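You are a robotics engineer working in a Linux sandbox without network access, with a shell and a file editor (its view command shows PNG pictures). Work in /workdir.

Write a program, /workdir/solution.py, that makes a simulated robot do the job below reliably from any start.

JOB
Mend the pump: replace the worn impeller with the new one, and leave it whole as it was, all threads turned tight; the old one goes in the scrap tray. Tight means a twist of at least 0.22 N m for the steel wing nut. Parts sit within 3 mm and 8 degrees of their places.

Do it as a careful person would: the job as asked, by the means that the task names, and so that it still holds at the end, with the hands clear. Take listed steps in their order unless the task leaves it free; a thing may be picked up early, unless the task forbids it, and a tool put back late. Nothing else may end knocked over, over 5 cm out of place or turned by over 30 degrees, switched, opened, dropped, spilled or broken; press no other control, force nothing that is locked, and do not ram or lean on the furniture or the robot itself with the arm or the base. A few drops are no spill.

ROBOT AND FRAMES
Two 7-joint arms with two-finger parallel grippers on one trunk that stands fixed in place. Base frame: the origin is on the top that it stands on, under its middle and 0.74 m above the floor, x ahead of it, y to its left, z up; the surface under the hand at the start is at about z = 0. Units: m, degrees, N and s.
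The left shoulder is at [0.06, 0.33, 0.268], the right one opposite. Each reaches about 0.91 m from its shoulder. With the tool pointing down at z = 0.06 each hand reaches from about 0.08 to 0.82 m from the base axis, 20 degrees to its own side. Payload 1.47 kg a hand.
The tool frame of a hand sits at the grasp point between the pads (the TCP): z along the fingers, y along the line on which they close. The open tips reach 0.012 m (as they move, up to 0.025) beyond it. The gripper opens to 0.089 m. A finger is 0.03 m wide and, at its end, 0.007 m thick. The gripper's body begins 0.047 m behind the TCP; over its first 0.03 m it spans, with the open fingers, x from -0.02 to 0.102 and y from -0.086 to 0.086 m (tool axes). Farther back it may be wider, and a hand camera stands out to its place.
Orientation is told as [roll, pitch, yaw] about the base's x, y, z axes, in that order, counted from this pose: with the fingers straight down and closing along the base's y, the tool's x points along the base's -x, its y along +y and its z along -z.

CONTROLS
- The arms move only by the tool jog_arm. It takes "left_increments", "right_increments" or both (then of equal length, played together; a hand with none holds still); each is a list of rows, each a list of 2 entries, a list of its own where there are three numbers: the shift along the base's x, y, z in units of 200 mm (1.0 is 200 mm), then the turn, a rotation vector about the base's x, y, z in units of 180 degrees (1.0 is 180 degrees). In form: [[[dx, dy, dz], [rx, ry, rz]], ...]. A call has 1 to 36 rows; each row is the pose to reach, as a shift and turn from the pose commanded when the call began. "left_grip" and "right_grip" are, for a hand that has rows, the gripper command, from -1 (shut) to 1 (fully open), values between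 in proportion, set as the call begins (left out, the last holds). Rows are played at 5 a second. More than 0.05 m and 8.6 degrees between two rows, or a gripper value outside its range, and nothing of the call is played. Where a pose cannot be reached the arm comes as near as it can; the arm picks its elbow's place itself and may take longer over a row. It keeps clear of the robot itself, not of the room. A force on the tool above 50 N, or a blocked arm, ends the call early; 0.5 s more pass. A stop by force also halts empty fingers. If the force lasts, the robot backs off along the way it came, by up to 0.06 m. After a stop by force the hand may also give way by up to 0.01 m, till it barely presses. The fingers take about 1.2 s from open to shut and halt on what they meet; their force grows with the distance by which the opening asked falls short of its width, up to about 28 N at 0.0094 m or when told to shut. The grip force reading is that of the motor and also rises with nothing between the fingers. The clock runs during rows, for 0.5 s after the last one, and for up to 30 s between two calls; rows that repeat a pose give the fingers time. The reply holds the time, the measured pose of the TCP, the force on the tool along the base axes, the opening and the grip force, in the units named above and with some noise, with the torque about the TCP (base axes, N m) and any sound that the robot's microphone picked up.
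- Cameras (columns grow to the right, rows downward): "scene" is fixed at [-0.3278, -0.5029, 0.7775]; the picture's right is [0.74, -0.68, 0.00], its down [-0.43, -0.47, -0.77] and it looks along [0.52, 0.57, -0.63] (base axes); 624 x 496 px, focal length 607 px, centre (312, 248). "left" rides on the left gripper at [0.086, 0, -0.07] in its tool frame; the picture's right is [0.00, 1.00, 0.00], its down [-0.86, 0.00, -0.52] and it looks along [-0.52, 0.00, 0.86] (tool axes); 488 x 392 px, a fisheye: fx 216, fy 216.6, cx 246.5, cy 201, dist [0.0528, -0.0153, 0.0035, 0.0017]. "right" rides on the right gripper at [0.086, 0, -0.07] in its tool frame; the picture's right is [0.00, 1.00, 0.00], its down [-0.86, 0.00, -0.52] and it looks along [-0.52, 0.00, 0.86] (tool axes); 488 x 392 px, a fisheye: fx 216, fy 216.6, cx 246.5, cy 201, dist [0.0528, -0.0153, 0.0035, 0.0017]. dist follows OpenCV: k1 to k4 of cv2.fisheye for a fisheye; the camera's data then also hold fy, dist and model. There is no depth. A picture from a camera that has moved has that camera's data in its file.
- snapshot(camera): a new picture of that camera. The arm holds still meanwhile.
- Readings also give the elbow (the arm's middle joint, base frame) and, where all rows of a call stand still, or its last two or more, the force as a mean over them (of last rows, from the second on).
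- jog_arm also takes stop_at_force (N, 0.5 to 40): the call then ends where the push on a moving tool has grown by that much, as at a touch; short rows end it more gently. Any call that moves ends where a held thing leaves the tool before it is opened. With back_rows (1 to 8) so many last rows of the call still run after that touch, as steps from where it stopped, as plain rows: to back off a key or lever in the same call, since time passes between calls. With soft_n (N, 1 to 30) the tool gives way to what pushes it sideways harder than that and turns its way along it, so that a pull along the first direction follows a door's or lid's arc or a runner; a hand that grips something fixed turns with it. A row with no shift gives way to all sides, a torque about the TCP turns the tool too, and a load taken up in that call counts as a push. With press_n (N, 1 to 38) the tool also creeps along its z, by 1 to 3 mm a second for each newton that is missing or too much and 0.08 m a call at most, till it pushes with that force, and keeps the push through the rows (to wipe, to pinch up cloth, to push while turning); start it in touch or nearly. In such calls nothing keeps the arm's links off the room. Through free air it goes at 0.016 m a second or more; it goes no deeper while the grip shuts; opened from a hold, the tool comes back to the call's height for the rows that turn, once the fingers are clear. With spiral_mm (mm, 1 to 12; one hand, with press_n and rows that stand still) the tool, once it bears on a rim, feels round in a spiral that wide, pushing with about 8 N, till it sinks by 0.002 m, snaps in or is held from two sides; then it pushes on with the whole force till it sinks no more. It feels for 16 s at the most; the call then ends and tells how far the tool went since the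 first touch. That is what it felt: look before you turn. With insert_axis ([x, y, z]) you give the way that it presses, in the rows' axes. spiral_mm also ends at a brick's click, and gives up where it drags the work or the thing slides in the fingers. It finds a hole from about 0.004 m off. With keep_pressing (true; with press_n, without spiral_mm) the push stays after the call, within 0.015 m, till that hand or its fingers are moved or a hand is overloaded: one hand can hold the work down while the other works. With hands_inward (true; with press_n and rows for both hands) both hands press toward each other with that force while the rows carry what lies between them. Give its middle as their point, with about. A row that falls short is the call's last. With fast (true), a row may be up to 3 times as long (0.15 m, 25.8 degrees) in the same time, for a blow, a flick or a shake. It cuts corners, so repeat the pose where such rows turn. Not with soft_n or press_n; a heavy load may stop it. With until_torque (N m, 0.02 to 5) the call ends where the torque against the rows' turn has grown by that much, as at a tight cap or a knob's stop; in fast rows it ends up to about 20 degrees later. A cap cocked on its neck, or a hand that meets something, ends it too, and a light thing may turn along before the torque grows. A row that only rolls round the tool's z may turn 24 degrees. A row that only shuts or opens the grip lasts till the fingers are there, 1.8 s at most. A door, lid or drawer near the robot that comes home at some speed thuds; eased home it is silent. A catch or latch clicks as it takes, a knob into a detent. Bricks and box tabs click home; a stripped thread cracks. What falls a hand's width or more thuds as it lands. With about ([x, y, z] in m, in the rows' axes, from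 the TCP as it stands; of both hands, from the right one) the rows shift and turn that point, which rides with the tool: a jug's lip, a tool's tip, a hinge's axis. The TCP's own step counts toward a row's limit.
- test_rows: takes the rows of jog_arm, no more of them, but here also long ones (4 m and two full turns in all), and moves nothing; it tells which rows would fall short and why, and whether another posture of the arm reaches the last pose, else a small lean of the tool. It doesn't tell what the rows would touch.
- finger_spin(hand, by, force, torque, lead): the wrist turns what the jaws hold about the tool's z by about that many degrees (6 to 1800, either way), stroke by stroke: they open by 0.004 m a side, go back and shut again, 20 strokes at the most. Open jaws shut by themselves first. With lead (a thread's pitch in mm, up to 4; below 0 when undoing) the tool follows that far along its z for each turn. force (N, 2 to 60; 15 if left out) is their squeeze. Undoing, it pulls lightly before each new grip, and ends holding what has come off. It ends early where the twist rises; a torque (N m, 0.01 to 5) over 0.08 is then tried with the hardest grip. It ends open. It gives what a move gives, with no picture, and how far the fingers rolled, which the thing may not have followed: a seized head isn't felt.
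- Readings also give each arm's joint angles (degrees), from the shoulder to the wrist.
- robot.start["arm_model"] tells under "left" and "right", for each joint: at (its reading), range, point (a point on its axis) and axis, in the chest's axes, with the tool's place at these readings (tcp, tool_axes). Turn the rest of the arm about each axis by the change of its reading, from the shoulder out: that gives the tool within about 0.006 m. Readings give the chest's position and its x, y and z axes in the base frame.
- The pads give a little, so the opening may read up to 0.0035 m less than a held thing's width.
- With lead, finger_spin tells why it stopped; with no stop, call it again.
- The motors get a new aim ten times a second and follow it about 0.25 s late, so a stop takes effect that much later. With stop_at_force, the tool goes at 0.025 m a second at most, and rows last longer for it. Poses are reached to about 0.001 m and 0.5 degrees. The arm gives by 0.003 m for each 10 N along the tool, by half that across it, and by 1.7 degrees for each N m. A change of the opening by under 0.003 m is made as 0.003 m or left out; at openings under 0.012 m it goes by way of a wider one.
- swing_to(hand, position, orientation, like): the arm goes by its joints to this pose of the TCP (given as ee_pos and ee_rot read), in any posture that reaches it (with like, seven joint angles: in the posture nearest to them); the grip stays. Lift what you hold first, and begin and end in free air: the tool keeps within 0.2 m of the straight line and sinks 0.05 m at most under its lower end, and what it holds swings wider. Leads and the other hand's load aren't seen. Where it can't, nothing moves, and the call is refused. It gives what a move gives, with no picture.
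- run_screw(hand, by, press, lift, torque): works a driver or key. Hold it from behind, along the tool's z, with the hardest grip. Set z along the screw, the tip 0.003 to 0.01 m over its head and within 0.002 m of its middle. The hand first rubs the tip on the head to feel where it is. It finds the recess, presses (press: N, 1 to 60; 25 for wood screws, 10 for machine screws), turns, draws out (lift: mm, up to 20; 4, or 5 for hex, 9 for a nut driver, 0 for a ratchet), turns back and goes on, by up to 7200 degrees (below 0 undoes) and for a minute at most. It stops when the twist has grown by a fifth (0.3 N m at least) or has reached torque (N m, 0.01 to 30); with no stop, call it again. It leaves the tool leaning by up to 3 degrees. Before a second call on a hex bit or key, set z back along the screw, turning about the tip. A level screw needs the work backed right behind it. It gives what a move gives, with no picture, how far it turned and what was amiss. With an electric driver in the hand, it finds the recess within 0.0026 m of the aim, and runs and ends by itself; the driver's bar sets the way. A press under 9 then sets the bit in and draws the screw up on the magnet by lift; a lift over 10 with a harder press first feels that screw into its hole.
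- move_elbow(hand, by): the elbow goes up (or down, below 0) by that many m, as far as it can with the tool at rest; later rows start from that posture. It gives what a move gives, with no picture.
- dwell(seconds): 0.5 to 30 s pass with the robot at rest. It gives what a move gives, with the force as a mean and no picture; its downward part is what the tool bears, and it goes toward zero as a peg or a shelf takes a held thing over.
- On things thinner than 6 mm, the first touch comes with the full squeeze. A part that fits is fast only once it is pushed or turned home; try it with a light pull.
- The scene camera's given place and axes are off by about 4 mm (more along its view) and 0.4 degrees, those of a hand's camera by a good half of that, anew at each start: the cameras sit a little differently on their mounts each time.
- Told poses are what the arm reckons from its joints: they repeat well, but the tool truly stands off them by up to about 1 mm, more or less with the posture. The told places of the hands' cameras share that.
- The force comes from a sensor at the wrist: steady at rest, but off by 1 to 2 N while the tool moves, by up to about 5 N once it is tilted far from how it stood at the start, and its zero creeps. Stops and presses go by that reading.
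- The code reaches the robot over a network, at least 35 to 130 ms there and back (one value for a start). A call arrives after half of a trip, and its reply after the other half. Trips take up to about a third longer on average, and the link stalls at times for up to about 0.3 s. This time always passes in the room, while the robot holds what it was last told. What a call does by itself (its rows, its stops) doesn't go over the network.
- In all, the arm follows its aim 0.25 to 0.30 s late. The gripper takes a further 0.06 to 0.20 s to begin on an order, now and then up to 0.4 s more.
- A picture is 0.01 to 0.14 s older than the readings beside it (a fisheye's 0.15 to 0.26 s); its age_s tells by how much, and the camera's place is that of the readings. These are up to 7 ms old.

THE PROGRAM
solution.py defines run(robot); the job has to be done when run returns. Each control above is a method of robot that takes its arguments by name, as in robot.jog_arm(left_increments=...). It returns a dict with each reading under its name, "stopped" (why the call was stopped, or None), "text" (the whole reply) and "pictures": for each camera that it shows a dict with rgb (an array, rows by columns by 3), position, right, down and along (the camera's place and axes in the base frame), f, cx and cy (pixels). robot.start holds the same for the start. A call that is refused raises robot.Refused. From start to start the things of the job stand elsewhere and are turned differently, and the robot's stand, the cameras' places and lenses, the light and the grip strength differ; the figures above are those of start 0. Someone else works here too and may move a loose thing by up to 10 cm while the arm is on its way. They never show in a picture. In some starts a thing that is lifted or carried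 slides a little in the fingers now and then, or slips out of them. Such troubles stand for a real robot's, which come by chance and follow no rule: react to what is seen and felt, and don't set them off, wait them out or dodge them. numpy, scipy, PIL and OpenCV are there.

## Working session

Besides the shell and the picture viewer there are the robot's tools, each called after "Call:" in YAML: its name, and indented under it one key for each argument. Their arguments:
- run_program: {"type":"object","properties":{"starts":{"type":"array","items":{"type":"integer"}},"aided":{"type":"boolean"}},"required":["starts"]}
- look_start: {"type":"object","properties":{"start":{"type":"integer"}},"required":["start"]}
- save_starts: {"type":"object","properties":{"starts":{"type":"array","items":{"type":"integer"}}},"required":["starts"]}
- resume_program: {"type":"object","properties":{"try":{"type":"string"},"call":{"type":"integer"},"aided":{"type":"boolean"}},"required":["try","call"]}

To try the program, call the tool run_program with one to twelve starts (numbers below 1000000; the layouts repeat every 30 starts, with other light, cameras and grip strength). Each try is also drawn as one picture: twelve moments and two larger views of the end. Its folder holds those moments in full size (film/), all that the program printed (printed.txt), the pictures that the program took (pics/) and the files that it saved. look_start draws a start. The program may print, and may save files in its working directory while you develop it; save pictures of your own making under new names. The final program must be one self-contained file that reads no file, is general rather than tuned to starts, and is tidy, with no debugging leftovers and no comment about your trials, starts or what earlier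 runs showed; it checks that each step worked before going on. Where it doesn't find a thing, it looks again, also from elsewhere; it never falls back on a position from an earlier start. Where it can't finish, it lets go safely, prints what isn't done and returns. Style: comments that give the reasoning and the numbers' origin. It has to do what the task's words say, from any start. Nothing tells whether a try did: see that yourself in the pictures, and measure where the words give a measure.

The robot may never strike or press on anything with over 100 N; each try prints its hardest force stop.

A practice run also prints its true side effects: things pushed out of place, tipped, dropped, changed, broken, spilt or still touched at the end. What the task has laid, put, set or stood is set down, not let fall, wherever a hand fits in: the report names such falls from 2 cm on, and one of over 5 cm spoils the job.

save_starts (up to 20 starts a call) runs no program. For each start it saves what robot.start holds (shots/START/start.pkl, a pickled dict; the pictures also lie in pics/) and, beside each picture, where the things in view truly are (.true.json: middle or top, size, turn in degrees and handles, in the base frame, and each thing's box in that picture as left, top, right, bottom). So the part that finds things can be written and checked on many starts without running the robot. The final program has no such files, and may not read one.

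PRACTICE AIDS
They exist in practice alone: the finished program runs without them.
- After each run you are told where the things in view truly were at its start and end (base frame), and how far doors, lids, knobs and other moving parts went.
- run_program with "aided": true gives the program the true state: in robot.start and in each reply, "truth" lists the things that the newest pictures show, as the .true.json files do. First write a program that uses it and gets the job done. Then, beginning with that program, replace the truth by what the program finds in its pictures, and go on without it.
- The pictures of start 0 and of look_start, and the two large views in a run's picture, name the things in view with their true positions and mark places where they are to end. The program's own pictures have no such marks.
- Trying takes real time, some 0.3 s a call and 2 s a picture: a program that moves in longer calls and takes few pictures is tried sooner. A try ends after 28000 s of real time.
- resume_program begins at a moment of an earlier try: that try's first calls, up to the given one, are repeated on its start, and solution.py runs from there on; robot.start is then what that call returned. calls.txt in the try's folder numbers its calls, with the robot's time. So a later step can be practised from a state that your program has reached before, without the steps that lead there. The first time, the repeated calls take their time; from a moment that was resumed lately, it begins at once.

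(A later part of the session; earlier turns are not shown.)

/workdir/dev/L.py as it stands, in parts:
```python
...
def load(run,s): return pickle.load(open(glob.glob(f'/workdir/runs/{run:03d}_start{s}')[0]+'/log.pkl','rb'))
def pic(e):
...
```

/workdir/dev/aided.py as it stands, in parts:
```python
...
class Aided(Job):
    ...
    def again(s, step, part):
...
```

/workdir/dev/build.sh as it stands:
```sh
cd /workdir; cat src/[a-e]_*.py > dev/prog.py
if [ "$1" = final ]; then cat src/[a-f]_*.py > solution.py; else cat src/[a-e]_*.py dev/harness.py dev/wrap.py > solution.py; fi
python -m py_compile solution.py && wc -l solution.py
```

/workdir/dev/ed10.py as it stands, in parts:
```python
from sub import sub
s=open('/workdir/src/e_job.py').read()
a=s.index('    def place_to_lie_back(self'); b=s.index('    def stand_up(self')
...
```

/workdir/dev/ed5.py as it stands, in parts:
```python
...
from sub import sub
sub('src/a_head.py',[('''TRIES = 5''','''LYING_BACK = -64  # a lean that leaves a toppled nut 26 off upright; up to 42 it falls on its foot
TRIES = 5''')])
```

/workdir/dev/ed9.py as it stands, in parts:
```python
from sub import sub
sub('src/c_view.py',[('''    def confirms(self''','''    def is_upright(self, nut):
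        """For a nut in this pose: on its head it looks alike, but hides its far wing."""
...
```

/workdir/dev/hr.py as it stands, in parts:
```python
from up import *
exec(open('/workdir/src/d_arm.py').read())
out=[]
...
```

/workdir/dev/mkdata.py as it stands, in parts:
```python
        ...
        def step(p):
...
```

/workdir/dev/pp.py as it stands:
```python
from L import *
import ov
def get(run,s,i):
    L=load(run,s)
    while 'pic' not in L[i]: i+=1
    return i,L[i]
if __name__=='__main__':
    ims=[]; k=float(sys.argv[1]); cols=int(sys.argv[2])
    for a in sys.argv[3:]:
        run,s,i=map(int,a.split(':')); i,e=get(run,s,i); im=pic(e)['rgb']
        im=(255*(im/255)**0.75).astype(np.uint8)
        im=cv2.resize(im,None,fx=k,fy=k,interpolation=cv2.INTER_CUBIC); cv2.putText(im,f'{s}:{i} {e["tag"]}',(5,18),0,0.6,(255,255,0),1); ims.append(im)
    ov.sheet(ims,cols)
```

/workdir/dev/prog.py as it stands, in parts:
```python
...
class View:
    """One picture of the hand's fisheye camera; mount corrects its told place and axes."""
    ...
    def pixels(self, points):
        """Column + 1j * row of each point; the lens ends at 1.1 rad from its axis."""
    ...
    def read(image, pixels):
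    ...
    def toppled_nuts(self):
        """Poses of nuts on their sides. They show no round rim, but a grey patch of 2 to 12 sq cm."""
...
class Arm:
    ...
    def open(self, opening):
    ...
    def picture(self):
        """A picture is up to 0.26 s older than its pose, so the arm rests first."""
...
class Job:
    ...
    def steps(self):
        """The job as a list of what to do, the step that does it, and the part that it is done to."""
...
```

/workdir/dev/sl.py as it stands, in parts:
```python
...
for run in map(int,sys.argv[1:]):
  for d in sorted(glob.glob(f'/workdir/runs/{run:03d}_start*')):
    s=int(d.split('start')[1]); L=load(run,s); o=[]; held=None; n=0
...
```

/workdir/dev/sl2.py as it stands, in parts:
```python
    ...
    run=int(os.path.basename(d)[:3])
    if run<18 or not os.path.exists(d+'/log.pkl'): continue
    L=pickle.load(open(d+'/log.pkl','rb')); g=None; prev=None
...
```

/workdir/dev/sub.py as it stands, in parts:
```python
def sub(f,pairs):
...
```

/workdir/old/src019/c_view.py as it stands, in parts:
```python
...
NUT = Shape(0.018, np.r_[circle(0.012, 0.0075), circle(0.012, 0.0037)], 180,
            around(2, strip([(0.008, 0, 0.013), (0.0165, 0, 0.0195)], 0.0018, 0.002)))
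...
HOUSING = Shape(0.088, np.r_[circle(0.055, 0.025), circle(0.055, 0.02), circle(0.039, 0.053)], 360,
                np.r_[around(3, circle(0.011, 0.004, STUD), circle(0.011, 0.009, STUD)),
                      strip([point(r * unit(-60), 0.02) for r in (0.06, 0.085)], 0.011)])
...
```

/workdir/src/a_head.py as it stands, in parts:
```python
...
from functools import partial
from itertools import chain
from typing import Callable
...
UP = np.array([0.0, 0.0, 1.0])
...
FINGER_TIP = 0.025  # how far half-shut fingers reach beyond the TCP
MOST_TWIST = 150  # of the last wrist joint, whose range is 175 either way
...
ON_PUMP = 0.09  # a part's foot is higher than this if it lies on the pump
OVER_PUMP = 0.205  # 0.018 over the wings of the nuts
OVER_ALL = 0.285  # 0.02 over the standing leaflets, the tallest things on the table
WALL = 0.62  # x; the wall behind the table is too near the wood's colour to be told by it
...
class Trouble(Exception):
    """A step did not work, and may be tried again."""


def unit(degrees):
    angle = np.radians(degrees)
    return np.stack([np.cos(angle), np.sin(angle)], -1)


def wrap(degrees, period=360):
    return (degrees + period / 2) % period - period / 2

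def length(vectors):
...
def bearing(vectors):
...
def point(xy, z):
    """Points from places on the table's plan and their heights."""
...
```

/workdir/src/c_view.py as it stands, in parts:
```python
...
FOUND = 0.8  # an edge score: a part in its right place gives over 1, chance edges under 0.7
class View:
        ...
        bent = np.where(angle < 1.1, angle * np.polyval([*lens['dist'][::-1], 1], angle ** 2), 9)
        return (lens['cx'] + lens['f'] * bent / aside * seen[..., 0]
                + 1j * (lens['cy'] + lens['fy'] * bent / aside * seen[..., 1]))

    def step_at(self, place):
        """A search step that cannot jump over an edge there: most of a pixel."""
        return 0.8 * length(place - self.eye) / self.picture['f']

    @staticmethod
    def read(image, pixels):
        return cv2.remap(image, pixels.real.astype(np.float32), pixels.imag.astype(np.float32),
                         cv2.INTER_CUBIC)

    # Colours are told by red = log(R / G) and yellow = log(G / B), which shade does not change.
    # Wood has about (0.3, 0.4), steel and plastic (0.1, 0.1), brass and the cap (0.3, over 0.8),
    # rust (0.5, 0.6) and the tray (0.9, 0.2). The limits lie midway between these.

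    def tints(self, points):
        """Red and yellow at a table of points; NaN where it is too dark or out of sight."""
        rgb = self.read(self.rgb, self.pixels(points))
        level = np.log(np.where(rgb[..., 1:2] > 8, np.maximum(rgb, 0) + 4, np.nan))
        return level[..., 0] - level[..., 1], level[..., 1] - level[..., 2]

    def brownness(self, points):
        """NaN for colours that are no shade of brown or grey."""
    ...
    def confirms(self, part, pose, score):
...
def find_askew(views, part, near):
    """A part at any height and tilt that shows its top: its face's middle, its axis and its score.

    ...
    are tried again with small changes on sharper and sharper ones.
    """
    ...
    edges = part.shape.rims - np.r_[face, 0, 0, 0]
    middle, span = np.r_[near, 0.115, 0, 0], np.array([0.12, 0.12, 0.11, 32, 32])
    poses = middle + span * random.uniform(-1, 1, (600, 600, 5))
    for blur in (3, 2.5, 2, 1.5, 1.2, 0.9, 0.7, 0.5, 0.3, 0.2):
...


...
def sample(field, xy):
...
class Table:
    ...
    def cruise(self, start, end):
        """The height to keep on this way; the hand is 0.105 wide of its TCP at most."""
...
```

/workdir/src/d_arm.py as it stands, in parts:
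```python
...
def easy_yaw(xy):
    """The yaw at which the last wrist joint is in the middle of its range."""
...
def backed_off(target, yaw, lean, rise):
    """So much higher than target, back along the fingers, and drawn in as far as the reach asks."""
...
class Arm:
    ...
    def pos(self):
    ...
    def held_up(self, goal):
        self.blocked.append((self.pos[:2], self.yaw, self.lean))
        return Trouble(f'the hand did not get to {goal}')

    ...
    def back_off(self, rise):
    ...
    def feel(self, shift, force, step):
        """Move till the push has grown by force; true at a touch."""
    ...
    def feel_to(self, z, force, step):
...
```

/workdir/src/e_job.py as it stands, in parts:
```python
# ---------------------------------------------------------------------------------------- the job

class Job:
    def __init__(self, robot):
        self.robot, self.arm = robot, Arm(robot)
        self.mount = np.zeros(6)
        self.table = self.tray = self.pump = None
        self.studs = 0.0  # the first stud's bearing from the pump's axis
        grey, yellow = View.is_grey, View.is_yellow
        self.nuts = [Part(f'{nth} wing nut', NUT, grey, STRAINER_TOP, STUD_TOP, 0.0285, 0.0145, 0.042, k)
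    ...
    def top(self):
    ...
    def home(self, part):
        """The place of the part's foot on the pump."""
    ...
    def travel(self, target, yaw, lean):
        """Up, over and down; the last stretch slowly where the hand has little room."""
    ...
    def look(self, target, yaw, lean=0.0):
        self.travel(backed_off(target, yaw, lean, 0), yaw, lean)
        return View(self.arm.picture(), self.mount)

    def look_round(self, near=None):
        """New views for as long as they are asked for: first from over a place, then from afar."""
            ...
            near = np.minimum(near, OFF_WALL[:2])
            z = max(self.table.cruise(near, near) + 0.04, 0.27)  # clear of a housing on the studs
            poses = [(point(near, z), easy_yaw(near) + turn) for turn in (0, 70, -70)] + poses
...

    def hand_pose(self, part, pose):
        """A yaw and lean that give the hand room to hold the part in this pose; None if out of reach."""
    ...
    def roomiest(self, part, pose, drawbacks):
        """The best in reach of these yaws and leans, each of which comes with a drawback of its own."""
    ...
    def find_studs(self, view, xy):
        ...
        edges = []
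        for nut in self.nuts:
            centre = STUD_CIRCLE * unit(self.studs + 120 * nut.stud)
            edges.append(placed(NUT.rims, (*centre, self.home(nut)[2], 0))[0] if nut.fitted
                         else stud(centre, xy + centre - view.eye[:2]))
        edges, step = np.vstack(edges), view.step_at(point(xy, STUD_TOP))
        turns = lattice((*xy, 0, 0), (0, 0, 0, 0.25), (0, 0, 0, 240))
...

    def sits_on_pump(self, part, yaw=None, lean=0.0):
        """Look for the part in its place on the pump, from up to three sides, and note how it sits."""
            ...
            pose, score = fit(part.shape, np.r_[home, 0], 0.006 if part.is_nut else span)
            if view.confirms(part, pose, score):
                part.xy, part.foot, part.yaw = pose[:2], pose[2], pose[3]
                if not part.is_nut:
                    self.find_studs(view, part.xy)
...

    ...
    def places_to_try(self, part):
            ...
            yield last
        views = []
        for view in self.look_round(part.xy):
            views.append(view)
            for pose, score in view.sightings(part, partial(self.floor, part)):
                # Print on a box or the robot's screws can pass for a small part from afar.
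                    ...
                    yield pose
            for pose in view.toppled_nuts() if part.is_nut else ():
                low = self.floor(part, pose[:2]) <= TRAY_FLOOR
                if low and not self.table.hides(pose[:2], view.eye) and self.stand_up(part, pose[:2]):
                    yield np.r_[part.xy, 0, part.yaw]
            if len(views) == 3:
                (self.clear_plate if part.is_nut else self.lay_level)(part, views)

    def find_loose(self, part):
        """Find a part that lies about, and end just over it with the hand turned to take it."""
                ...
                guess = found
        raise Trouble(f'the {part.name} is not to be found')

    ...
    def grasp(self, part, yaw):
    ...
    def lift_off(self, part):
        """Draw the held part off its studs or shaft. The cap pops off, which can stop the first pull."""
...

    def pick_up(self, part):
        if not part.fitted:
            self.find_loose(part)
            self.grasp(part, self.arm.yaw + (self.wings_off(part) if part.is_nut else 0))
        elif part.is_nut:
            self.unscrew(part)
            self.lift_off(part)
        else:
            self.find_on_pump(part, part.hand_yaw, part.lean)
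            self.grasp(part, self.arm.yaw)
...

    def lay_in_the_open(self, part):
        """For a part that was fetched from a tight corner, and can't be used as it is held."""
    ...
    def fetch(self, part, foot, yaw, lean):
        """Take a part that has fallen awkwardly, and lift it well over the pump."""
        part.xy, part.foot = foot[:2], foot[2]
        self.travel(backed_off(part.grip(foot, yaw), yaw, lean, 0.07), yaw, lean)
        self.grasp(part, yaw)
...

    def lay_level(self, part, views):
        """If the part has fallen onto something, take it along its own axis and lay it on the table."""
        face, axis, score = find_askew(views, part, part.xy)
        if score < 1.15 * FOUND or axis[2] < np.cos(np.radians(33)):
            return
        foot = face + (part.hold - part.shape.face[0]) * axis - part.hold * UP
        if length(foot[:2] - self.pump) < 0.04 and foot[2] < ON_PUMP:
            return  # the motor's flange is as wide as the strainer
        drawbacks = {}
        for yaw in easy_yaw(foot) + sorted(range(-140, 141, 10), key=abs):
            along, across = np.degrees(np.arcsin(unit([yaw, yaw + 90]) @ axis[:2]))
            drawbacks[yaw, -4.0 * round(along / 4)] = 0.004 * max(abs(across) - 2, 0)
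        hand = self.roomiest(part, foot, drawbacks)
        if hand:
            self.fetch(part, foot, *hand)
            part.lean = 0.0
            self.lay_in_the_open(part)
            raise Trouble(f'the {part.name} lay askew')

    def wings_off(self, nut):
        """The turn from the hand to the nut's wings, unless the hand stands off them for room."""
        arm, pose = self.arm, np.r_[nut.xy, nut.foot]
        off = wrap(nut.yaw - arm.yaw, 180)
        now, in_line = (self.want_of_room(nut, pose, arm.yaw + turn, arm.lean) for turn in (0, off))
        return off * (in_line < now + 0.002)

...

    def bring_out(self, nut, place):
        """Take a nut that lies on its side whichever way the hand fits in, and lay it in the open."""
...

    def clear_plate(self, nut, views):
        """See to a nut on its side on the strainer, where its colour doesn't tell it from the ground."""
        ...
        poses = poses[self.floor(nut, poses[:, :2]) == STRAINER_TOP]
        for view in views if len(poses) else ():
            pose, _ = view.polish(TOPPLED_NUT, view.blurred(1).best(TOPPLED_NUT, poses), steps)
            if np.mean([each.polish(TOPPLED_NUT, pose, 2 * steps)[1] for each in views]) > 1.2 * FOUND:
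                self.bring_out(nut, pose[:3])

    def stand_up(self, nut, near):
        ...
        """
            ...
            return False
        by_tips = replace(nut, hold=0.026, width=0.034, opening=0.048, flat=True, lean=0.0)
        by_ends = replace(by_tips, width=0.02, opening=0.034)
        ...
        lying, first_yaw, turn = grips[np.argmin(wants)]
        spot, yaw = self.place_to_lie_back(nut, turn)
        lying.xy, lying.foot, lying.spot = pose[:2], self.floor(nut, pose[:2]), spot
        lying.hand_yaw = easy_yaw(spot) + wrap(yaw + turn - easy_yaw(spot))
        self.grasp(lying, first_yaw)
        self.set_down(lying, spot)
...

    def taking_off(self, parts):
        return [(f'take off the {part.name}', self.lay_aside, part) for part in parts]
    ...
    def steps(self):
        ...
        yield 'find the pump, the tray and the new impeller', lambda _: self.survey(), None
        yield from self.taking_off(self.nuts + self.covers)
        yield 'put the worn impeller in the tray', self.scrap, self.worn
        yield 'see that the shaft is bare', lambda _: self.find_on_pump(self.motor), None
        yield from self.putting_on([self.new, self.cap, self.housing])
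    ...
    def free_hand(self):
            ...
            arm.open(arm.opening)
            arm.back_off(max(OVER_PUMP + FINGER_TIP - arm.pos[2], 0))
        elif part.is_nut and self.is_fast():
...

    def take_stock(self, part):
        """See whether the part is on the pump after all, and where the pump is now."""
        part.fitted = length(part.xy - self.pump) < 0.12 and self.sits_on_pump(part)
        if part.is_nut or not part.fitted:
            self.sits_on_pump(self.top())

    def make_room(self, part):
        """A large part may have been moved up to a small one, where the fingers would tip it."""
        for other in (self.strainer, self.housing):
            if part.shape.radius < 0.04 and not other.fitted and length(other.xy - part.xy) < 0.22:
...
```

```bash
cd /workdir/dev; echo 77; python L.py 49 77 300 307 | cut -c1-260;  python L.py 49 77 349 354 'wing nut'| cut -c1-230; echo 70; python L.py 49 70 329 334 'wing nut' | cut -c1-230; python pp.py 1.0 3 49:62:270 49:62:285 49:63:605 49:73:385 49:73:392 49:77:342
```

```text
77
300 474.4 (4, [-11.2, -47.4, -133.1], 0.0)  [0.1145, 0.164, 0.0972] -105.1 F [-1.3, -0.1, 0.1] w 0.0424 
301 475.4 dwell {'secon': 0.5} [0.1144, 0.1627, 0.0972] -105.1 F [-1.1, -0.7, 0.1] w 0.0424 
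302 snapshot dropped third wing nut
303 test_rows dropped third wing nut
304 477.2 (4, [12.6, 46.7, 132.8], 0.0)  [0.1272, 0.2092, 0.2298] -105.0 F [-1.2, -0.8, -0.3] w 0.0424 
305 478.2 (10, [28.9, -226.5, 40.2], 67.2)  [0.1301, 0.1854, 0.2336] -97.7 F [-1.3, -0.8, 0.1] w 0.0424 ['right hand out of reach, app']
306 479.0 (1, [0.0, 0.0, 0.0], -0.0)  [0.1299, 0.1853, 0.2342] -97.7 F [-1.1, -0.7, 0.1] w 0.0424 
349 524.2 (1, [0.0, 0.0, 0.0], 0.0) {'right': 0.0786516853932584} [0.0503, -0.2018, 0.3094] -85.5 F [-1.0, -0.7, -0.2] w 0.0483  ([0.043, -0.114], -0.005, 23.0, 90)
350 525.6 (3, [-7.8, 87.6, -79.4], 19.0)  [0.0427, -0.1144, 0.2303] -66.8 F [-0.7, -0.8, 0.2] w 0.0483  ([0.043, -0.114], -0.005, 23.0, 90)
351 527.0 (4, [-0.2, 0.2, -159.3], 0.3)  [0.0428, -0.1143, 0.0762] -66.4 F [-0.8, -0.8, 0.1] w 0.0483 ['right hand out of reach, app'] ([0.043, -0.114], -0.005, 23.0, 90)
352 527.8 (11, [-0.3, 0.1, -50.2], 0.0) {'stop_': 5} [0.0428, -0.1142, 0.0761] -66.3 F [-0.8, -0.7, 0.1] w 0.0483 ['right hand out of reach, app'] ([0.043, -0.114], -0.005, 23.0, 90)
353 529.2 (4, [0.0, 0.0, 153.9], 0.0)  [0.0428, -0.1142, 0.2298] -66.4 F [-1.0, -0.7, -0.2] w 0.0483  ([0.043, -0.114], -0.005, 23.0, 90)
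70
329 523.0 (1, [0.0, 0.0, 0.0], 0.0) {'right': 0.0786516853932584} [0.2657, -0.1782, 0.3095] -143.4 F [0.2, 0.2, 0.0] w 0.048  ([0.337, -0.125], 0.0, 129.0, 90)
330 524.4 (3, [69.5, 52.0, 0.5], 1.2)  [0.3353, -0.1253, 0.3102] -142.2 F [0.2, 0.3, 0.2] w 0.048  ([0.337, -0.125], 0.0, 129.0, 90)
331 526.2 (6, [-0.1, -0.9, -239.2], -0.0)  [0.3354, -0.1262, 0.0711] -142.2 F [-0.1, 0.3, 0.5] w 0.048  ([0.337, -0.125], 0.0, 129.0, 90)
332 528.1 (10, [-0.2, 0.0, -45.1], 0.0) {'stop_': 5} [0.3349, -0.1266, 0.0505] -142.2 F [0.1, 0.3, 1.6] w 0.048 [' the force on the tool chang'] ([0.337, -0.125], 0.0, 129.0, 90)
333 529.7 (5, [0.0, 0.0, 179.5], -0.0)  [0.3347, -0.1267, 0.23] -142.2 F [-0.3, 0.1, 0.5] w 0.048  ([0.337, -0.125], 0.0, 129.0, 90)
```

View /workdir/pics/a.png

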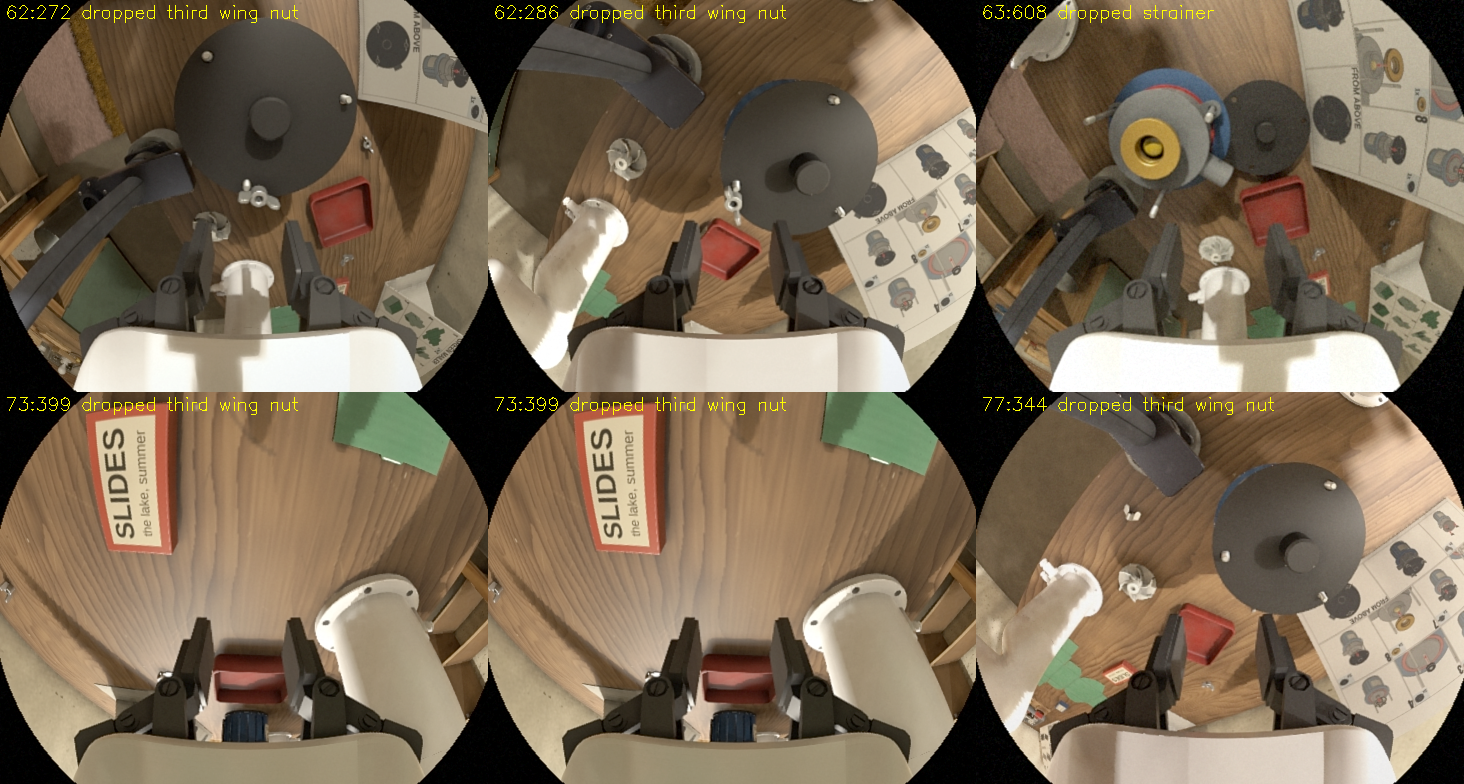

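```bash
cd /workdir/dev; python - <<'E'
from off import *
import L as LL
Lg=load(49,73); m=[x for x in Lg if 'mount' in x][-1]['mount']
print(Lg[428]['stopped'],Lg[428]['text'],Lg[427].get('stopped'))
for i in range(365,430):
    e=Lg[i]
    if 'pic' in e:
        v=View(pic(e),m); print(i,np.round(v.eye,3),[np.round(p,3).tolist() for p in v.toppled_nuts()],[(np.round(f[1][:2],3).tolist(),round(f[2],2)) for f in e.get('fits',[])])
for s,a in ((71,663),(64,763)):
    print([l for l in open(f'../runs/049_start{s}/steps.txt').read().split('\n') if a<=int(l.split('/')[0])<a+35])
ims=[]
for i in (372,377,381):
    while 'pic' not in Lg[i]: i+=1
    v=View(pic(Lg[i]),m); p=v.pixels(np.array([0.321,-0.169,0.007])); x,y=int(p.real),int(p.imag)
    ims.append(cv2.resize(np.pad(v.picture['rgb'],((40,40),(40,40),(0,0)))[y:y+80,x:x+80,::-1],None,fx=4,fy=4,interpolation=cv2.INTER_CUBIC))
cv2.imwrite('../pics/a.png',np.hstack(ims))
E
```

```text
None ["right hand out of reach, approached as far as the arm can: row 8 (row 8: the arm would meet the robot's body; short by 0.022 m and 5.0 degrees)"] None
370 [0.199 0.131 0.331] [] [([0.175, 0.049], 1.69)]
377 [ 0.403 -0.19   0.168] [[0.318, -0.169, 0.0, -48.72]] [([0.324, -0.169], 0.58)]
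382 [ 0.393 -0.126  0.396] [[0.186, -0.376, 0.0, 77.28], [0.321, -0.17, 0.0, -42.72]] []
399 [ 0.207 -0.495  0.148] [] [([0.216, -0.4], 0.04)]
416 [0.233 0.07  0.314] [] [([0.116, 0.089], 0.43)]
422 [ 0.389 -0.113  0.167] [[0.319, -0.171, 0.0, -45.72]] [([0.324, -0.17], 0.41)]
426 [ 0.371 -0.113  0.167] [[0.32, -0.171, 0.0, -44.52]] [([0.326, -0.173], 0.46)]
['663/955s dropped strainer [0.1749, 0.0511] 0.63', '668/960s   see strainer [0.177, 0.0421, 0.139, 0.0] 0.77 False', '671/963s   see strainer [0.178, 0.043, 0.139, 0.0] 0.83 True', '674/968s   see strainer [0.1767, 0.0415, 0.139, 0.0] 0.89 True', '680/975s   see strainer [0.177, 0.0421, 0.139, 0.0] 0.8 False', '683/979s   see strainer [0.1778, 0.0435, 0.139, 0.0] 0.89 True', '686/984s   see strainer [0.1768, 0.0418, 0.139, 0.0] 0.85 True', '694/993s   see strainer [0.1769, 0.0422, 0.139, 0.0] 0.79 False', '697/997s   see strainer [0.1774, 0.0436, 0.139, 0.0] 0.91 True']
['763/1093s dropped housing [0.1751, 0.0509] 0.48', '768/1098s   see housing [0.1847, 0.0413, 0.1, 0.0] 0.48 False', '771/1101s   see housing [0.1966, 0.044, 0.1, 0.0] 0.84 True', '774/1105s   see housing [0.1914, 0.0417, 0.1, 0.0] 0.57 False', '777/1109s   see housing [0.1936, 0.0399, 0.1, 0.0] 0.86 True', '783/1116s   see housing [0.1846, 0.0443, 0.1, 0.0] 0.78 False', '786/1120s   see housing [0.1946, 0.0391, 0.1, 0.0] 0.83 True', '789/1124s   see housing [0.1847, 0.0453, 0.1, 0.0] 0.78 False', '792/1128s   see housing [0.1948, 0.0398, 0.1, 0.0] 0.83 True']
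```

View /workdir/pics/a.png

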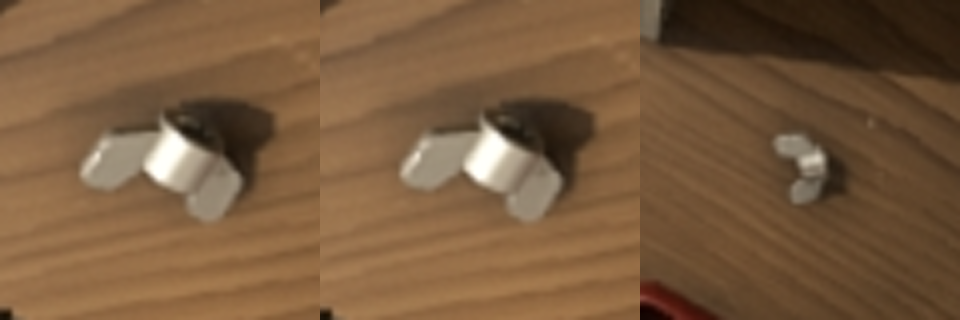

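```bash
cd /workdir; python - <<'E'
import sys; sys.path.insert(0,'dev')
from sub import sub
sub('src/a_head.py',[("from itertools import chain","from itertools import chain, islice"),
('''    """A step did not work, and may be tried again."""
''','''    """A step did not work, and may be tried again."""


class OutOfReach(Trouble):
    """The arm fell short without meeting anything."""


class Lost(Trouble):
    """A loose part is not to be found."""
'''),
("OVER_ALL = 0.285","OVER_FALLEN = 0.27  # for the TCP: the fingertips clear a housing that has fallen onto the studs\nOVER_ALL = 0.285")])
sub('src/d_arm.py',[("        return Trouble(f'the hand did not get to {goal}')","""        kind = Trouble if self.reply['stopped'] else OutOfReach
        return kind(f'the hand did not get to {goal}')""")])
sub('src/c_view.py',[("np.array([0.12, 0.12, 0.11, 32, 32])","np.array([0.12, 0.12, 0.11, 42, 42])"),("(600, 600, 5)","(700, 700, 5)")])
s=open('src/e_job.py').read()
def cut(a,b,new):
    global s
    i=s.index(a); j=s.index(b,i); s=s[:i]+new+s[j:]
cut('    def lay_level(','    def wings_off','''    def lay_level(self, part, views):
        """If the part has fallen onto something, take it along its own axis and lay it on the table."""
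        face, axis, score = find_askew(views, part, part.xy)
        if score < 1.15 * FOUND:
            return
        foot = face + (part.hold - part.shape.face[0]) * axis - part.hold * UP
        # The search is good to 0.003 m and 5 degrees.
        floor = point(foot[:2], np.nan_to_num(self.floor(part, foot[:2])))
        if length(axis[:2]) < np.sin(np.radians(8)) and length(foot - [floor, self.home(part)]).min() < 0.005:
            return
        if length(foot[:2] - self.pump) < 0.04 and foot[2] < ON_PUMP:
            return  # the motor's flange is as wide as the strainer
        # At a lean of over 28 the camera is lower than the fingertips.
        drawbacks = {}
        for yaw in easy_yaw(foot) + sorted(range(-140, 141, 10), key=abs):
            along, across = -np.degrees(np.arcsin(unit([yaw, yaw + 90]) @ axis[:2]))
            lean = min(4.0 * round(along / 4), 28)
            drawbacks[yaw, lean] = 0.004 * max(np.hypot(along - lean, across) - 2, 0)
        hand = self.roomiest(part, foot, drawbacks)
        if hand:
            self.fetch(part, foot, *hand)
            part.lean = 0.0
            self.lay_in_the_open(part)

''')
cut('    def bring_out(','    def clear_plate','''    def bring_out(self, nut, pose, **grip):
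        """Take a nut with a makeshift grip and lay it in the open; false if the hand doesn't fit in."""
        held = replace(nut, spot=None, hand_yaw=None, lean=0.0, **grip)
        hand = self.hand_pose(held, pose)
        if hand:
            self.fetch(held, pose[:3], *hand)
            self.lay_in_the_open(held)
            nut.xy = held.xy
        return bool(hand)

''')
cut('        by_tips = replace(nut, hold=0.026','        spot, yaw = self.place_to_lie_back','''        pose[2] = self.floor(nut, near)
        by_tips = replace(nut, hold=0.026, width=0.034, opening=0.048, flat=True, lean=0.0)
        turns = {easy + wrap(pose[3] + turn - easy): turn for turn in (0, 180, 90, 270)}
        hand = self.roomiest(by_tips, pose, {(yaw, 0): 0 for yaw in turns if abs(yaw - easy) < MOST_TWIST})
        if not hand:
            if self.bring_out(nut, pose, **ANYHOW):
                raise Trouble(f'the {nut.name} lay on its side in a tight corner')
            return False
        turn = turns[hand[0]]
        lying = replace(by_tips, width=0.02, opening=0.034) if turn % 180 else by_tips
''')
cut('    def take_stock(','    def make_room','''    def take_stock(self, part):
        """See whether the part lies askew or is on the pump after all, and where the pump is now."""
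        views = list(islice(self.look_round(part.xy), 3))
        (self.clear_plate if part.is_nut else self.lay_level)(part, views)
        part.fitted = length(part.xy - self.pump) < 0.12 and self.sits_on_pump(part)
        if part.is_nut or not part.fitted:
            self.sits_on_pump(self.top())

''')
open('src/e_job.py','w').write(s)
sub('src/e_job.py',[
("""        views = []
        for view in self.look_round(part.xy):
            views.append(view)
""","""        for view in self.look_round(part.xy):
"""),
("""            if len(views) == 3:
                (self.clear_plate if part.is_nut else self.lay_level)(part, views)
""",""),
("""            for pose in view.toppled_nuts() if part.is_nut else ():
""","""            toppled = view.toppled_nuts() if part.is_nut else ()
            for pose in sorted(toppled, key=lambda pose: length(pose[:2] - part.xy)):
"""),
("z = max(self.table.cruise(near, near) + 0.04, 0.27)  # clear of a housing on the studs","z = max(self.table.cruise(near, near) + 0.04, OVER_FALLEN)"),
("arm.back_off(max(OVER_PUMP + FINGER_TIP - arm.pos[2], 0))","arm.back_off(max(OVER_FALLEN - arm.pos[2], 0))"),
("""        self.travel(backed_off(target, yaw, lean, 0), yaw, lean)
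        return View""","""        \"\"\"The picture tells where it was taken from, so it is of use even if the arm falls short.\"\"\"
        with suppress(OutOfReach):
            self.travel(backed_off(target, yaw, lean, 0), yaw, lean)
        return View"""),
("""            if view.confirms(part, pose, score):
                part.xy, part.foot, part.yaw = pose[:2], pose[2], pose[3]
""","""            beside_stud = part.is_nut and length(pose[:3] - home) > 0.006
            if view.confirms(part, pose, score) and not beside_stud:
                part.xy, part.foot, part.yaw = pose[:2], pose[2], pose[3]
"""),
("raise Trouble(f'the {part.name} is not to be found')","raise Lost(f'the {part.name} is not to be found')"),
("""            self.find_loose(part)
            self.grasp(part, self.arm.yaw + (self.wings_off(part) if part.is_nut else 0))
""","""            self.find_loose(part)
            if part.foot > ON_PUMP and self.bring_out(part, np.r_[part.xy, part.foot, part.yaw], **BY_WINGS):
                self.find_loose(part)
            self.grasp(part, self.arm.yaw + (self.wings_off(part) if part.is_nut else 0))
            self.draw_clear(part)
"""),
('''    def pick_up(self, part):''','''    def draw_clear(self, part):
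        """Draw the held part out from under the pump's overhang, just over the tray's rim."""
        apart = HOUSING.radius + part.shape.radius
        if part.foot < ON_PUMP and length(part.xy - self.pump) < apart - 0.005:
            ends = self.pump + apart * unit(bearing(part.xy - self.pump) + np.arange(-30, 31, 5))
            room = np.minimum(sample(self.table.tall, ends) - part.shape.radius, 0.01)
            way = ends[(room - 0.1 * length(ends - part.xy)).argmax()] - part.xy
            self.arm.feel_to(part.held_at + 0.032, 6, step=0.005)
            self.arm.feel(point(way, 0), 6, step=0.005)

    def pick_up(self, part):'''),
("""        part.xy, part.foot = foot[:2], foot[2]
        self.travel(""","""        part.xy, part.foot, part.fitted = foot[:2], foot[2], False
        self.travel("""),
("""            self.lift_off(part)
        self.arm.back_off(OVER_PUMP + 0.03""","""            self.lift_off(part)
        self.draw_clear(part)
        self.arm.back_off(OVER_PUMP + 0.03"""),
("""        for view in views if len(poses) else ():
""","""        for view in views if len(poses) and not nut.fitted else ():
"""),
("""                self.bring_out(nut, pose[:3])
""","""                self.bring_out(nut, pose, **ANYHOW)
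                return
"""),
("        lying.xy, lying.foot, lying.spot = pose[:2], self.floor(nut, pose[:2]), spot\n","        lying.xy, lying.foot, lying.spot = pose[:2], pose[2], spot\n"),
("self.grasp(lying, first_yaw)","self.grasp(lying, hand[0])"),
("""        yield from self.taking_off(self.nuts + self.covers)
        yield 'put the worn impeller in the tray', self.scrap, self.worn
""","""        for nut in self.nuts:
            yield f'take off the {nut.name}', partial(self.unless_lost, self.lay_aside), nut
        yield from self.taking_off(self.covers)
        yield 'put the worn impeller in the tray', partial(self.unless_lost, self.scrap), self.worn
"""),
('''    def taking_off(self, parts):''','''    @staticmethod
    def unless_lost(step, part):
        """For a part that isn't needed yet: it may lie against another, and show once that is gone."""
        try:
            step(part)
        except Lost as lost:
            print(f'Trouble: {lost}; it is looked for again later')

    def taking_off(self, parts):'''),
("""# ---------------------------------------------------------------------------------------- the job

""","""# ---------------------------------------------------------------------------------------- the job

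# Makeshift grips for a fallen nut: on its side at any yaw, and upright with the tips over the studs.
ANYHOW = dict(shape=replace(NUT, period=0), stud=None, hold=0.026, width=0.025, play=0.011,
              opening=0.048, flat=True)
BY_WINGS = dict(hold=0.035, width=0.009, play=0.007)


"""),
])
E
awk 'length>105{print FILENAME": "FNR": "length}' src/*.py; sh dev/build.sh; cd dev; python - <<'E'
from off import *
import collections
c=collections.Counter()
for run in (32,37,43,49):
    for d in glob.glob(f'/workdir/runs/{run:03d}_start*'):
        for e in pickle.load(open(d+'/log.pkl','rb')):
            if e['call']=='jog_arm' and (e.get('stopped') or any('reach' in t for t in e['text'])): c[(str(e.get('stopped'))[:45],any('reach' in t for t in e['text']))]+=1
import re
d=collections.Counter()
for k,v in c.items(): d[(re.sub(r'[0-9.]+','#',k[0]),k[1])]+=v
print(d)
E
```

```text
src/e_job.py: 390: 109
src/e_job.py: 429: 110
src/e_job.py: 591: 107
1597 solution.py
Counter({('stopped in row # (right hand): the force on t', False): 1170, ('stopped in row # (right hand): the torque gr', False): 200, ('stopped in row # (right hand): the torque gre', False): 196, ('stopped in row # (right hand): it sank and be', False): 70, ('stopped in row # (right hand): the force on ', False): 52, ('None', True): 31, ('stopped in row # (right hand): the held thing', False): 11, ('stopped in row # (right hand): the held thin', False): 2})
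```

```bash
cd /workdir; wc -l src/*; cat dev/build.sh; cat src/a_head.py src/b_shape.py
```

```text
  102 src/a_head.py
  142 src/b_shape.py
  266 src/c_view.py
  162 src/d_arm.py
  858 src/e_job.py
    2 src/f_run.py
 1532 total
cd /workdir; cat src/[a-e]_*.py > dev/prog.py
if [ "$1" = final ]; then cat src/[a-f]_*.py > solution.py; else cat src/[a-e]_*.py dev/harness.py dev/wrap.py > solution.py; fi
python -m py_compile solution.py && wc -l solution.py
"""Mend the pump: take it apart, scrap the worn impeller and build it up again round the new one.

The order is that of the pump's leaflet. From the top down there are three wing nuts, the strainer,
the wear ring, the housing (its gasket clings under it as a rule), the snap cap and the impeller.
The right hand does all the work. It finds each part with its own camera just before it takes it,
and looks at it again once it has let go.

Lengths are in m, angles in degrees and forces in N; places are in the base frame. The parts' sizes
and colours are measured from close-up pictures of them.
"""
from contextlib import suppress
from copy import copy
from dataclasses import dataclass, replace
from functools import partial
from itertools import chain, islice
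from typing import Callable

import cv2
import numpy as np
from scipy import ndimage
from scipy.optimize import least_squares
from scipy.spatial.transform import Rotation

UP = np.array([0.0, 0.0, 1.0])
STILL = (np.zeros(3), np.zeros(3))

# The robot, from its description.
SHOULDER = np.array([0.06, -0.33, 0.268])
REACH = 0.725  # from the shoulder to the wrist, with the elbow still a little bent
WRIST = 0.308  # behind the TCP
CAMERA_OFFSET = 0.086
FULL_OPENING = 0.089
FINGER_TIP = 0.025  # how far half-shut fingers reach beyond the TCP
MOST_TWIST = 150  # of the last wrist joint, whose range is 175 either way

# The pump and the room.
STUD_CIRCLE = 0.062
STUD_TOP = 0.175
STRAINER_TOP = 0.167
PLATE = 0.028  # the top of the strainer's plate, over its foot
SPIGOT_TOP = 0.106
GASKET_THICKNESS = 0.003
PITCH = 0.001
THREAD_TURNS = 6  # from a nut's seat to the end of its stud's thread
TRAY_FLOOR = 0.004
ON_PUMP = 0.09  # a part's foot is higher than this if it lies on the pump
OVER_PUMP = 0.205  # 0.018 over the wings of the nuts
OVER_FALLEN = 0.27  # for the TCP: the fingertips clear a housing that has fallen onto the studs
OVER_ALL = 0.285  # 0.02 over the standing leaflets, the tallest things on the table
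WALL = 0.62  # x; the wall behind the table is too near the wood's colour to be told by it
OFF_WALL = np.array([WALL - 0.11, np.inf, np.inf])  # up to here the hand can turn all round

TIGHT = 0.4  # N m: the 0.22 asked for, with room for the wrist sensor's error and for settling
LYING_BACK = -64  # a lean that leaves a toppled nut 26 off upright; up to 42 it falls on its foot
TRIES = 8  # for each step

# Hand places and yaws from which the camera sees all of the table that the right arm can work on,
# and each bit of it from two sides.
LOOKOUTS = [(np.array([0.42, -0.33, 0.33]), -180), (np.array([0.45, -0.30, 0.33]), -100),
            (np.array([0.20, -0.12, 0.33]), -125), (np.array([0.25, 0.20, 0.33]), -110)]


class Trouble(Exception):
    """A step did not work, and may be tried again."""


class OutOfReach(Trouble):
    """The arm fell short without meeting anything."""


class Lost(Trouble):
    """A loose part is not to be found."""


def unit(degrees):
    angle = np.radians(degrees)
    return np.stack([np.cos(angle), np.sin(angle)], -1)


def wrap(degrees, period=360):
    return (degrees + period / 2) % period - period / 2


def length(vectors):
    return np.linalg.norm(vectors, axis=-1)


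def bearing(vectors):
    return np.degrees(np.arctan2(vectors[..., 1], vectors[..., 0]))


def point(xy, z):
    """Points from places on the table's plan and their heights."""
    xy = np.asarray(xy, float)
    return np.concatenate([xy, np.broadcast_to(z, xy.shape[:-1])[..., None]], -1)


def square(centre, span, step):
    offsets = np.arange(-span, span, step)
    return centre + np.stack(np.meshgrid(offsets, offsets, indexing='ij'), -1)


# ---------------------------------------------------------------------------------------- shapes
# A shape is a table of edge points: in each row a place (3 numbers) and the edge's direction (3).
# Its origin is the middle of the part's foot. A pose is (x, y, height of the foot, yaw).

def circle(z, radius, centre=(0.0, 0.0)):
    """A level circle. Small ones get more than their share of rows, or they would not count."""
    angles = np.linspace(0, 360, int(10 + 1200 * radius), endpoint=False)
    return np.c_[point(centre + radius * unit(angles), z), point(unit(angles + 90), 0)]


def strip(corners, half_width, spacing=0.0025):
    """The two long edges of a strip that runs through these corners."""
    rows = []
    for start, end in zip(np.array(corners)[:-1], np.array(corners)[1:]):
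        along = (end - start) / length(end - start)
        aside = np.cross(UP, along) / length(along[:2])
        for place in np.linspace(start, end, 2 * round(length(end - start) / spacing) + 1)[1::2]:
            rows += [np.r_[place + side * half_width * aside, along] for side in (-1, 1)]
    return np.array(rows)


def outline(half, z):
    """The edge of a flat shape that is alike on both sides of the x axis, from one side's corners."""
    corners = point(np.r_[half, np.multiply(half, (1, -1))[::-1], half[:1]], z)
    return strip(corners, 0, 0.002)[::2]


def pipe(yaw, start, end, z, radius):
    """The sides of a level pipe that points away from the axis, and the top half of its mouth."""
    cos, sin = unit(np.arange(0, 181, 15)).T
    mouth = np.c_[end + 0 * cos, radius * cos, z + radius * sin, 0 * cos, -sin, cos]
    return placed(np.r_[strip([(start, 0, z), (end, 0, z)], radius), mouth], (0, 0, 0, yaw))[0]


def stud(centre, sight):
    """The outline of a 6 mm stud's upper part, for an eye that looks along sight."""
    aside = 0.003 * np.array([-sight[1], sight[0]]) / length(sight)
    sides = [np.r_[centre + side * aside, z, UP]
             for side in (-1, 1) for z in np.arange(0.14, STUD_TOP - 0.001, 0.002)]
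    return np.r_[sides, circle(STUD_TOP - 0.001, 0.003, centre)]


def placed(edges, poses):
    """The edges at each of the poses."""
    poses = np.atleast_2d(poses)
    turn = np.exp(1j * np.radians(poses[:, 3:]))
    place, along = turn * (edges[:, 0] + 1j * edges[:, 1]), turn * (edges[:, 3] + 1j * edges[:, 4])
    return np.stack(np.broadcast_arrays(
        place.real + poses[:, :1], place.imag + poses[:, 1:2], edges[:, 2] + poses[:, 2:3],
        along.real, along.imag, edges[:, 5]), -1)


def tilted(edges, poses):
    """The same for poses that have a turn about x and y in place of the yaw."""
    turns = Rotation.from_rotvec(point(poses[:, 3:], 0), degrees=True).as_matrix().transpose(0, 2, 1)
    return np.concatenate([edges[:, :3] @ turns + poses[:, None, :3], edges[:, 3:] @ turns], -1)


def around(count, *edges):
    """So many copies of the edges, evenly round the axis."""
    poses = [(0, 0, 0, 360 * k / count) for k in range(count)]
    return placed(np.vstack(edges), poses).reshape(-1, 6)


def lattice(pose, steps, counts):
    """The poses up to so many steps to either side of this one."""
    axes = [value + step * np.arange(-count, count + 1)
            for value, step, count in zip(pose, steps, counts)]
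    return np.stack(np.meshgrid(*axes), -1).reshape(-1, 4)


@dataclass
class Shape:
    radius: float  # of the whole part
    face: tuple  # height and radius of a circle on which its colour shows from above
    rims: np.ndarray  # edges round the axis, which tell the place
    marks: np.ndarray = None  # edges that tell the yaw
    period: float = 0  # the turn after which it looks the same; 0 if it is round


STUD = (STUD_CIRCLE, 0.0)
OUTLET = pipe(-60, 0.058, 0.086, 0.02, 0.0112)
NUT = Shape(0.018, (0.012, 0.0056), np.r_[circle(0.012, 0.0075), circle(0.012, 0.0037)],
            around(2, strip([(0.008, 0, 0.013), (0.0165, 0, 0.0195)], 0.0018, 0.002)), 180)
WING_TIP = strip([(0.0115, 0, 0.0157), (0.0165, 0, 0.0195)], 0.0018, 0.001)
# A nut on its side, seen from above, with its foot along +x: the foot's face, the sides, the wings.
TOPPLED_NUT = outline([(0.01, 0.0075), (0.008, 0.0075), (-0.001, 0.017), (-0.008, 0.017), (-0.01, 0.015),
                       (-0.01, 0.0105), (-0.002, 0.0075)], 0.008)
STRAINER = Shape(0.073, (PLATE, 0.04), np.r_[circle(PLATE, 0.073), circle(0.05, 0.015)],
                 around(3, circle(PLATE, 0.004, STUD)), 120)
RING = Shape(0.029, (0.014, 0.022), np.r_[circle(0.014, 0.0285), circle(0.014, 0.015)])
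HOUSING = Shape(0.088, (0.04, 0.04),
                np.r_[circle(0.055, 0.025), circle(0.055, 0.02), circle(0.039, 0.053)],
                np.r_[around(3, circle(0.011, 0.004, STUD), circle(0.011, 0.009, STUD)), OUTLET], 360)
CAP = Shape(0.009, (0.012, 0.005), circle(0.012, 0.009))
IMPELLER = Shape(0.038, (0.008, 0.025),
                 np.r_[circle(0.026, 0.011), circle(0.026, 0.0042), circle(0.002, 0.038)],
                 around(6, strip([(0.0175, -0.014, 0.0135), (0.0268, -0.0133, 0.0135),
                                  (0.0363, -0.0073, 0.0135)], 0.0013, 0.004)), 60)
GASKET = Shape(0.056, (0.003, 0.0515), np.r_[circle(0.003, 0.056), circle(0.003, 0.047)])
MOTOR = Shape(0.074, (SPIGOT_TOP, 0.03), np.r_[circle(0.1, 0.074), circle(SPIGOT_TOP, 0.046)])


@dataclass(eq=False)
class Part:
    """A part of the pump: its measures, and where it was last seen, held or put."""
    name: str
    shape: Shape
    colour: Callable
    seat: float  # the height of its foot on the pump
    clear: float = 0.0  # the height of the top of what it slides on
    hold: float = 0.0  # the TCP over its foot: the fingertips stay just off what lies under them
    width: float = 0.0  # of what the fingers close on
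    opening: float = FULL_OPENING  # leaves some 8 mm a side
    stud: int = None  # for a nut, which stud it belongs on
    play: float = 0.003  # how far the fingers may read off that width
    aside: float = 0.0  # the TCP from its axis, along the line on which the fingers close
    flat: bool = False  # so low that the fingers ride up over it unless their tips are on the table
    fitted: bool = True  # on the pump, and not loose
    turns: float = 0.0  # for a nut, how far it is undone
    xy: np.ndarray = None
    foot: float = 0.0
    yaw: float = 0.0
    home_yaw: float = None  # how it sat at first, from the first stud's bearing
    spot: np.ndarray = None  # where it is to be laid down, with the hand at this yaw and lean
    hand_yaw: float = None
    lean: float = 0.0

    @property
    def is_nut(self):
        return self.stud is not None

    @property
    def held_at(self):
        """A leaning finger dips by 0.003 at one corner, so it takes hold that much higher."""
        return self.hold + 0.003 * bool(self.lean)

    def grip(self, foot, yaw):
        """Where a hand at this yaw holds the part when its foot is there."""
        return foot + point(self.aside * unit(yaw + 90), self.held_at)
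```

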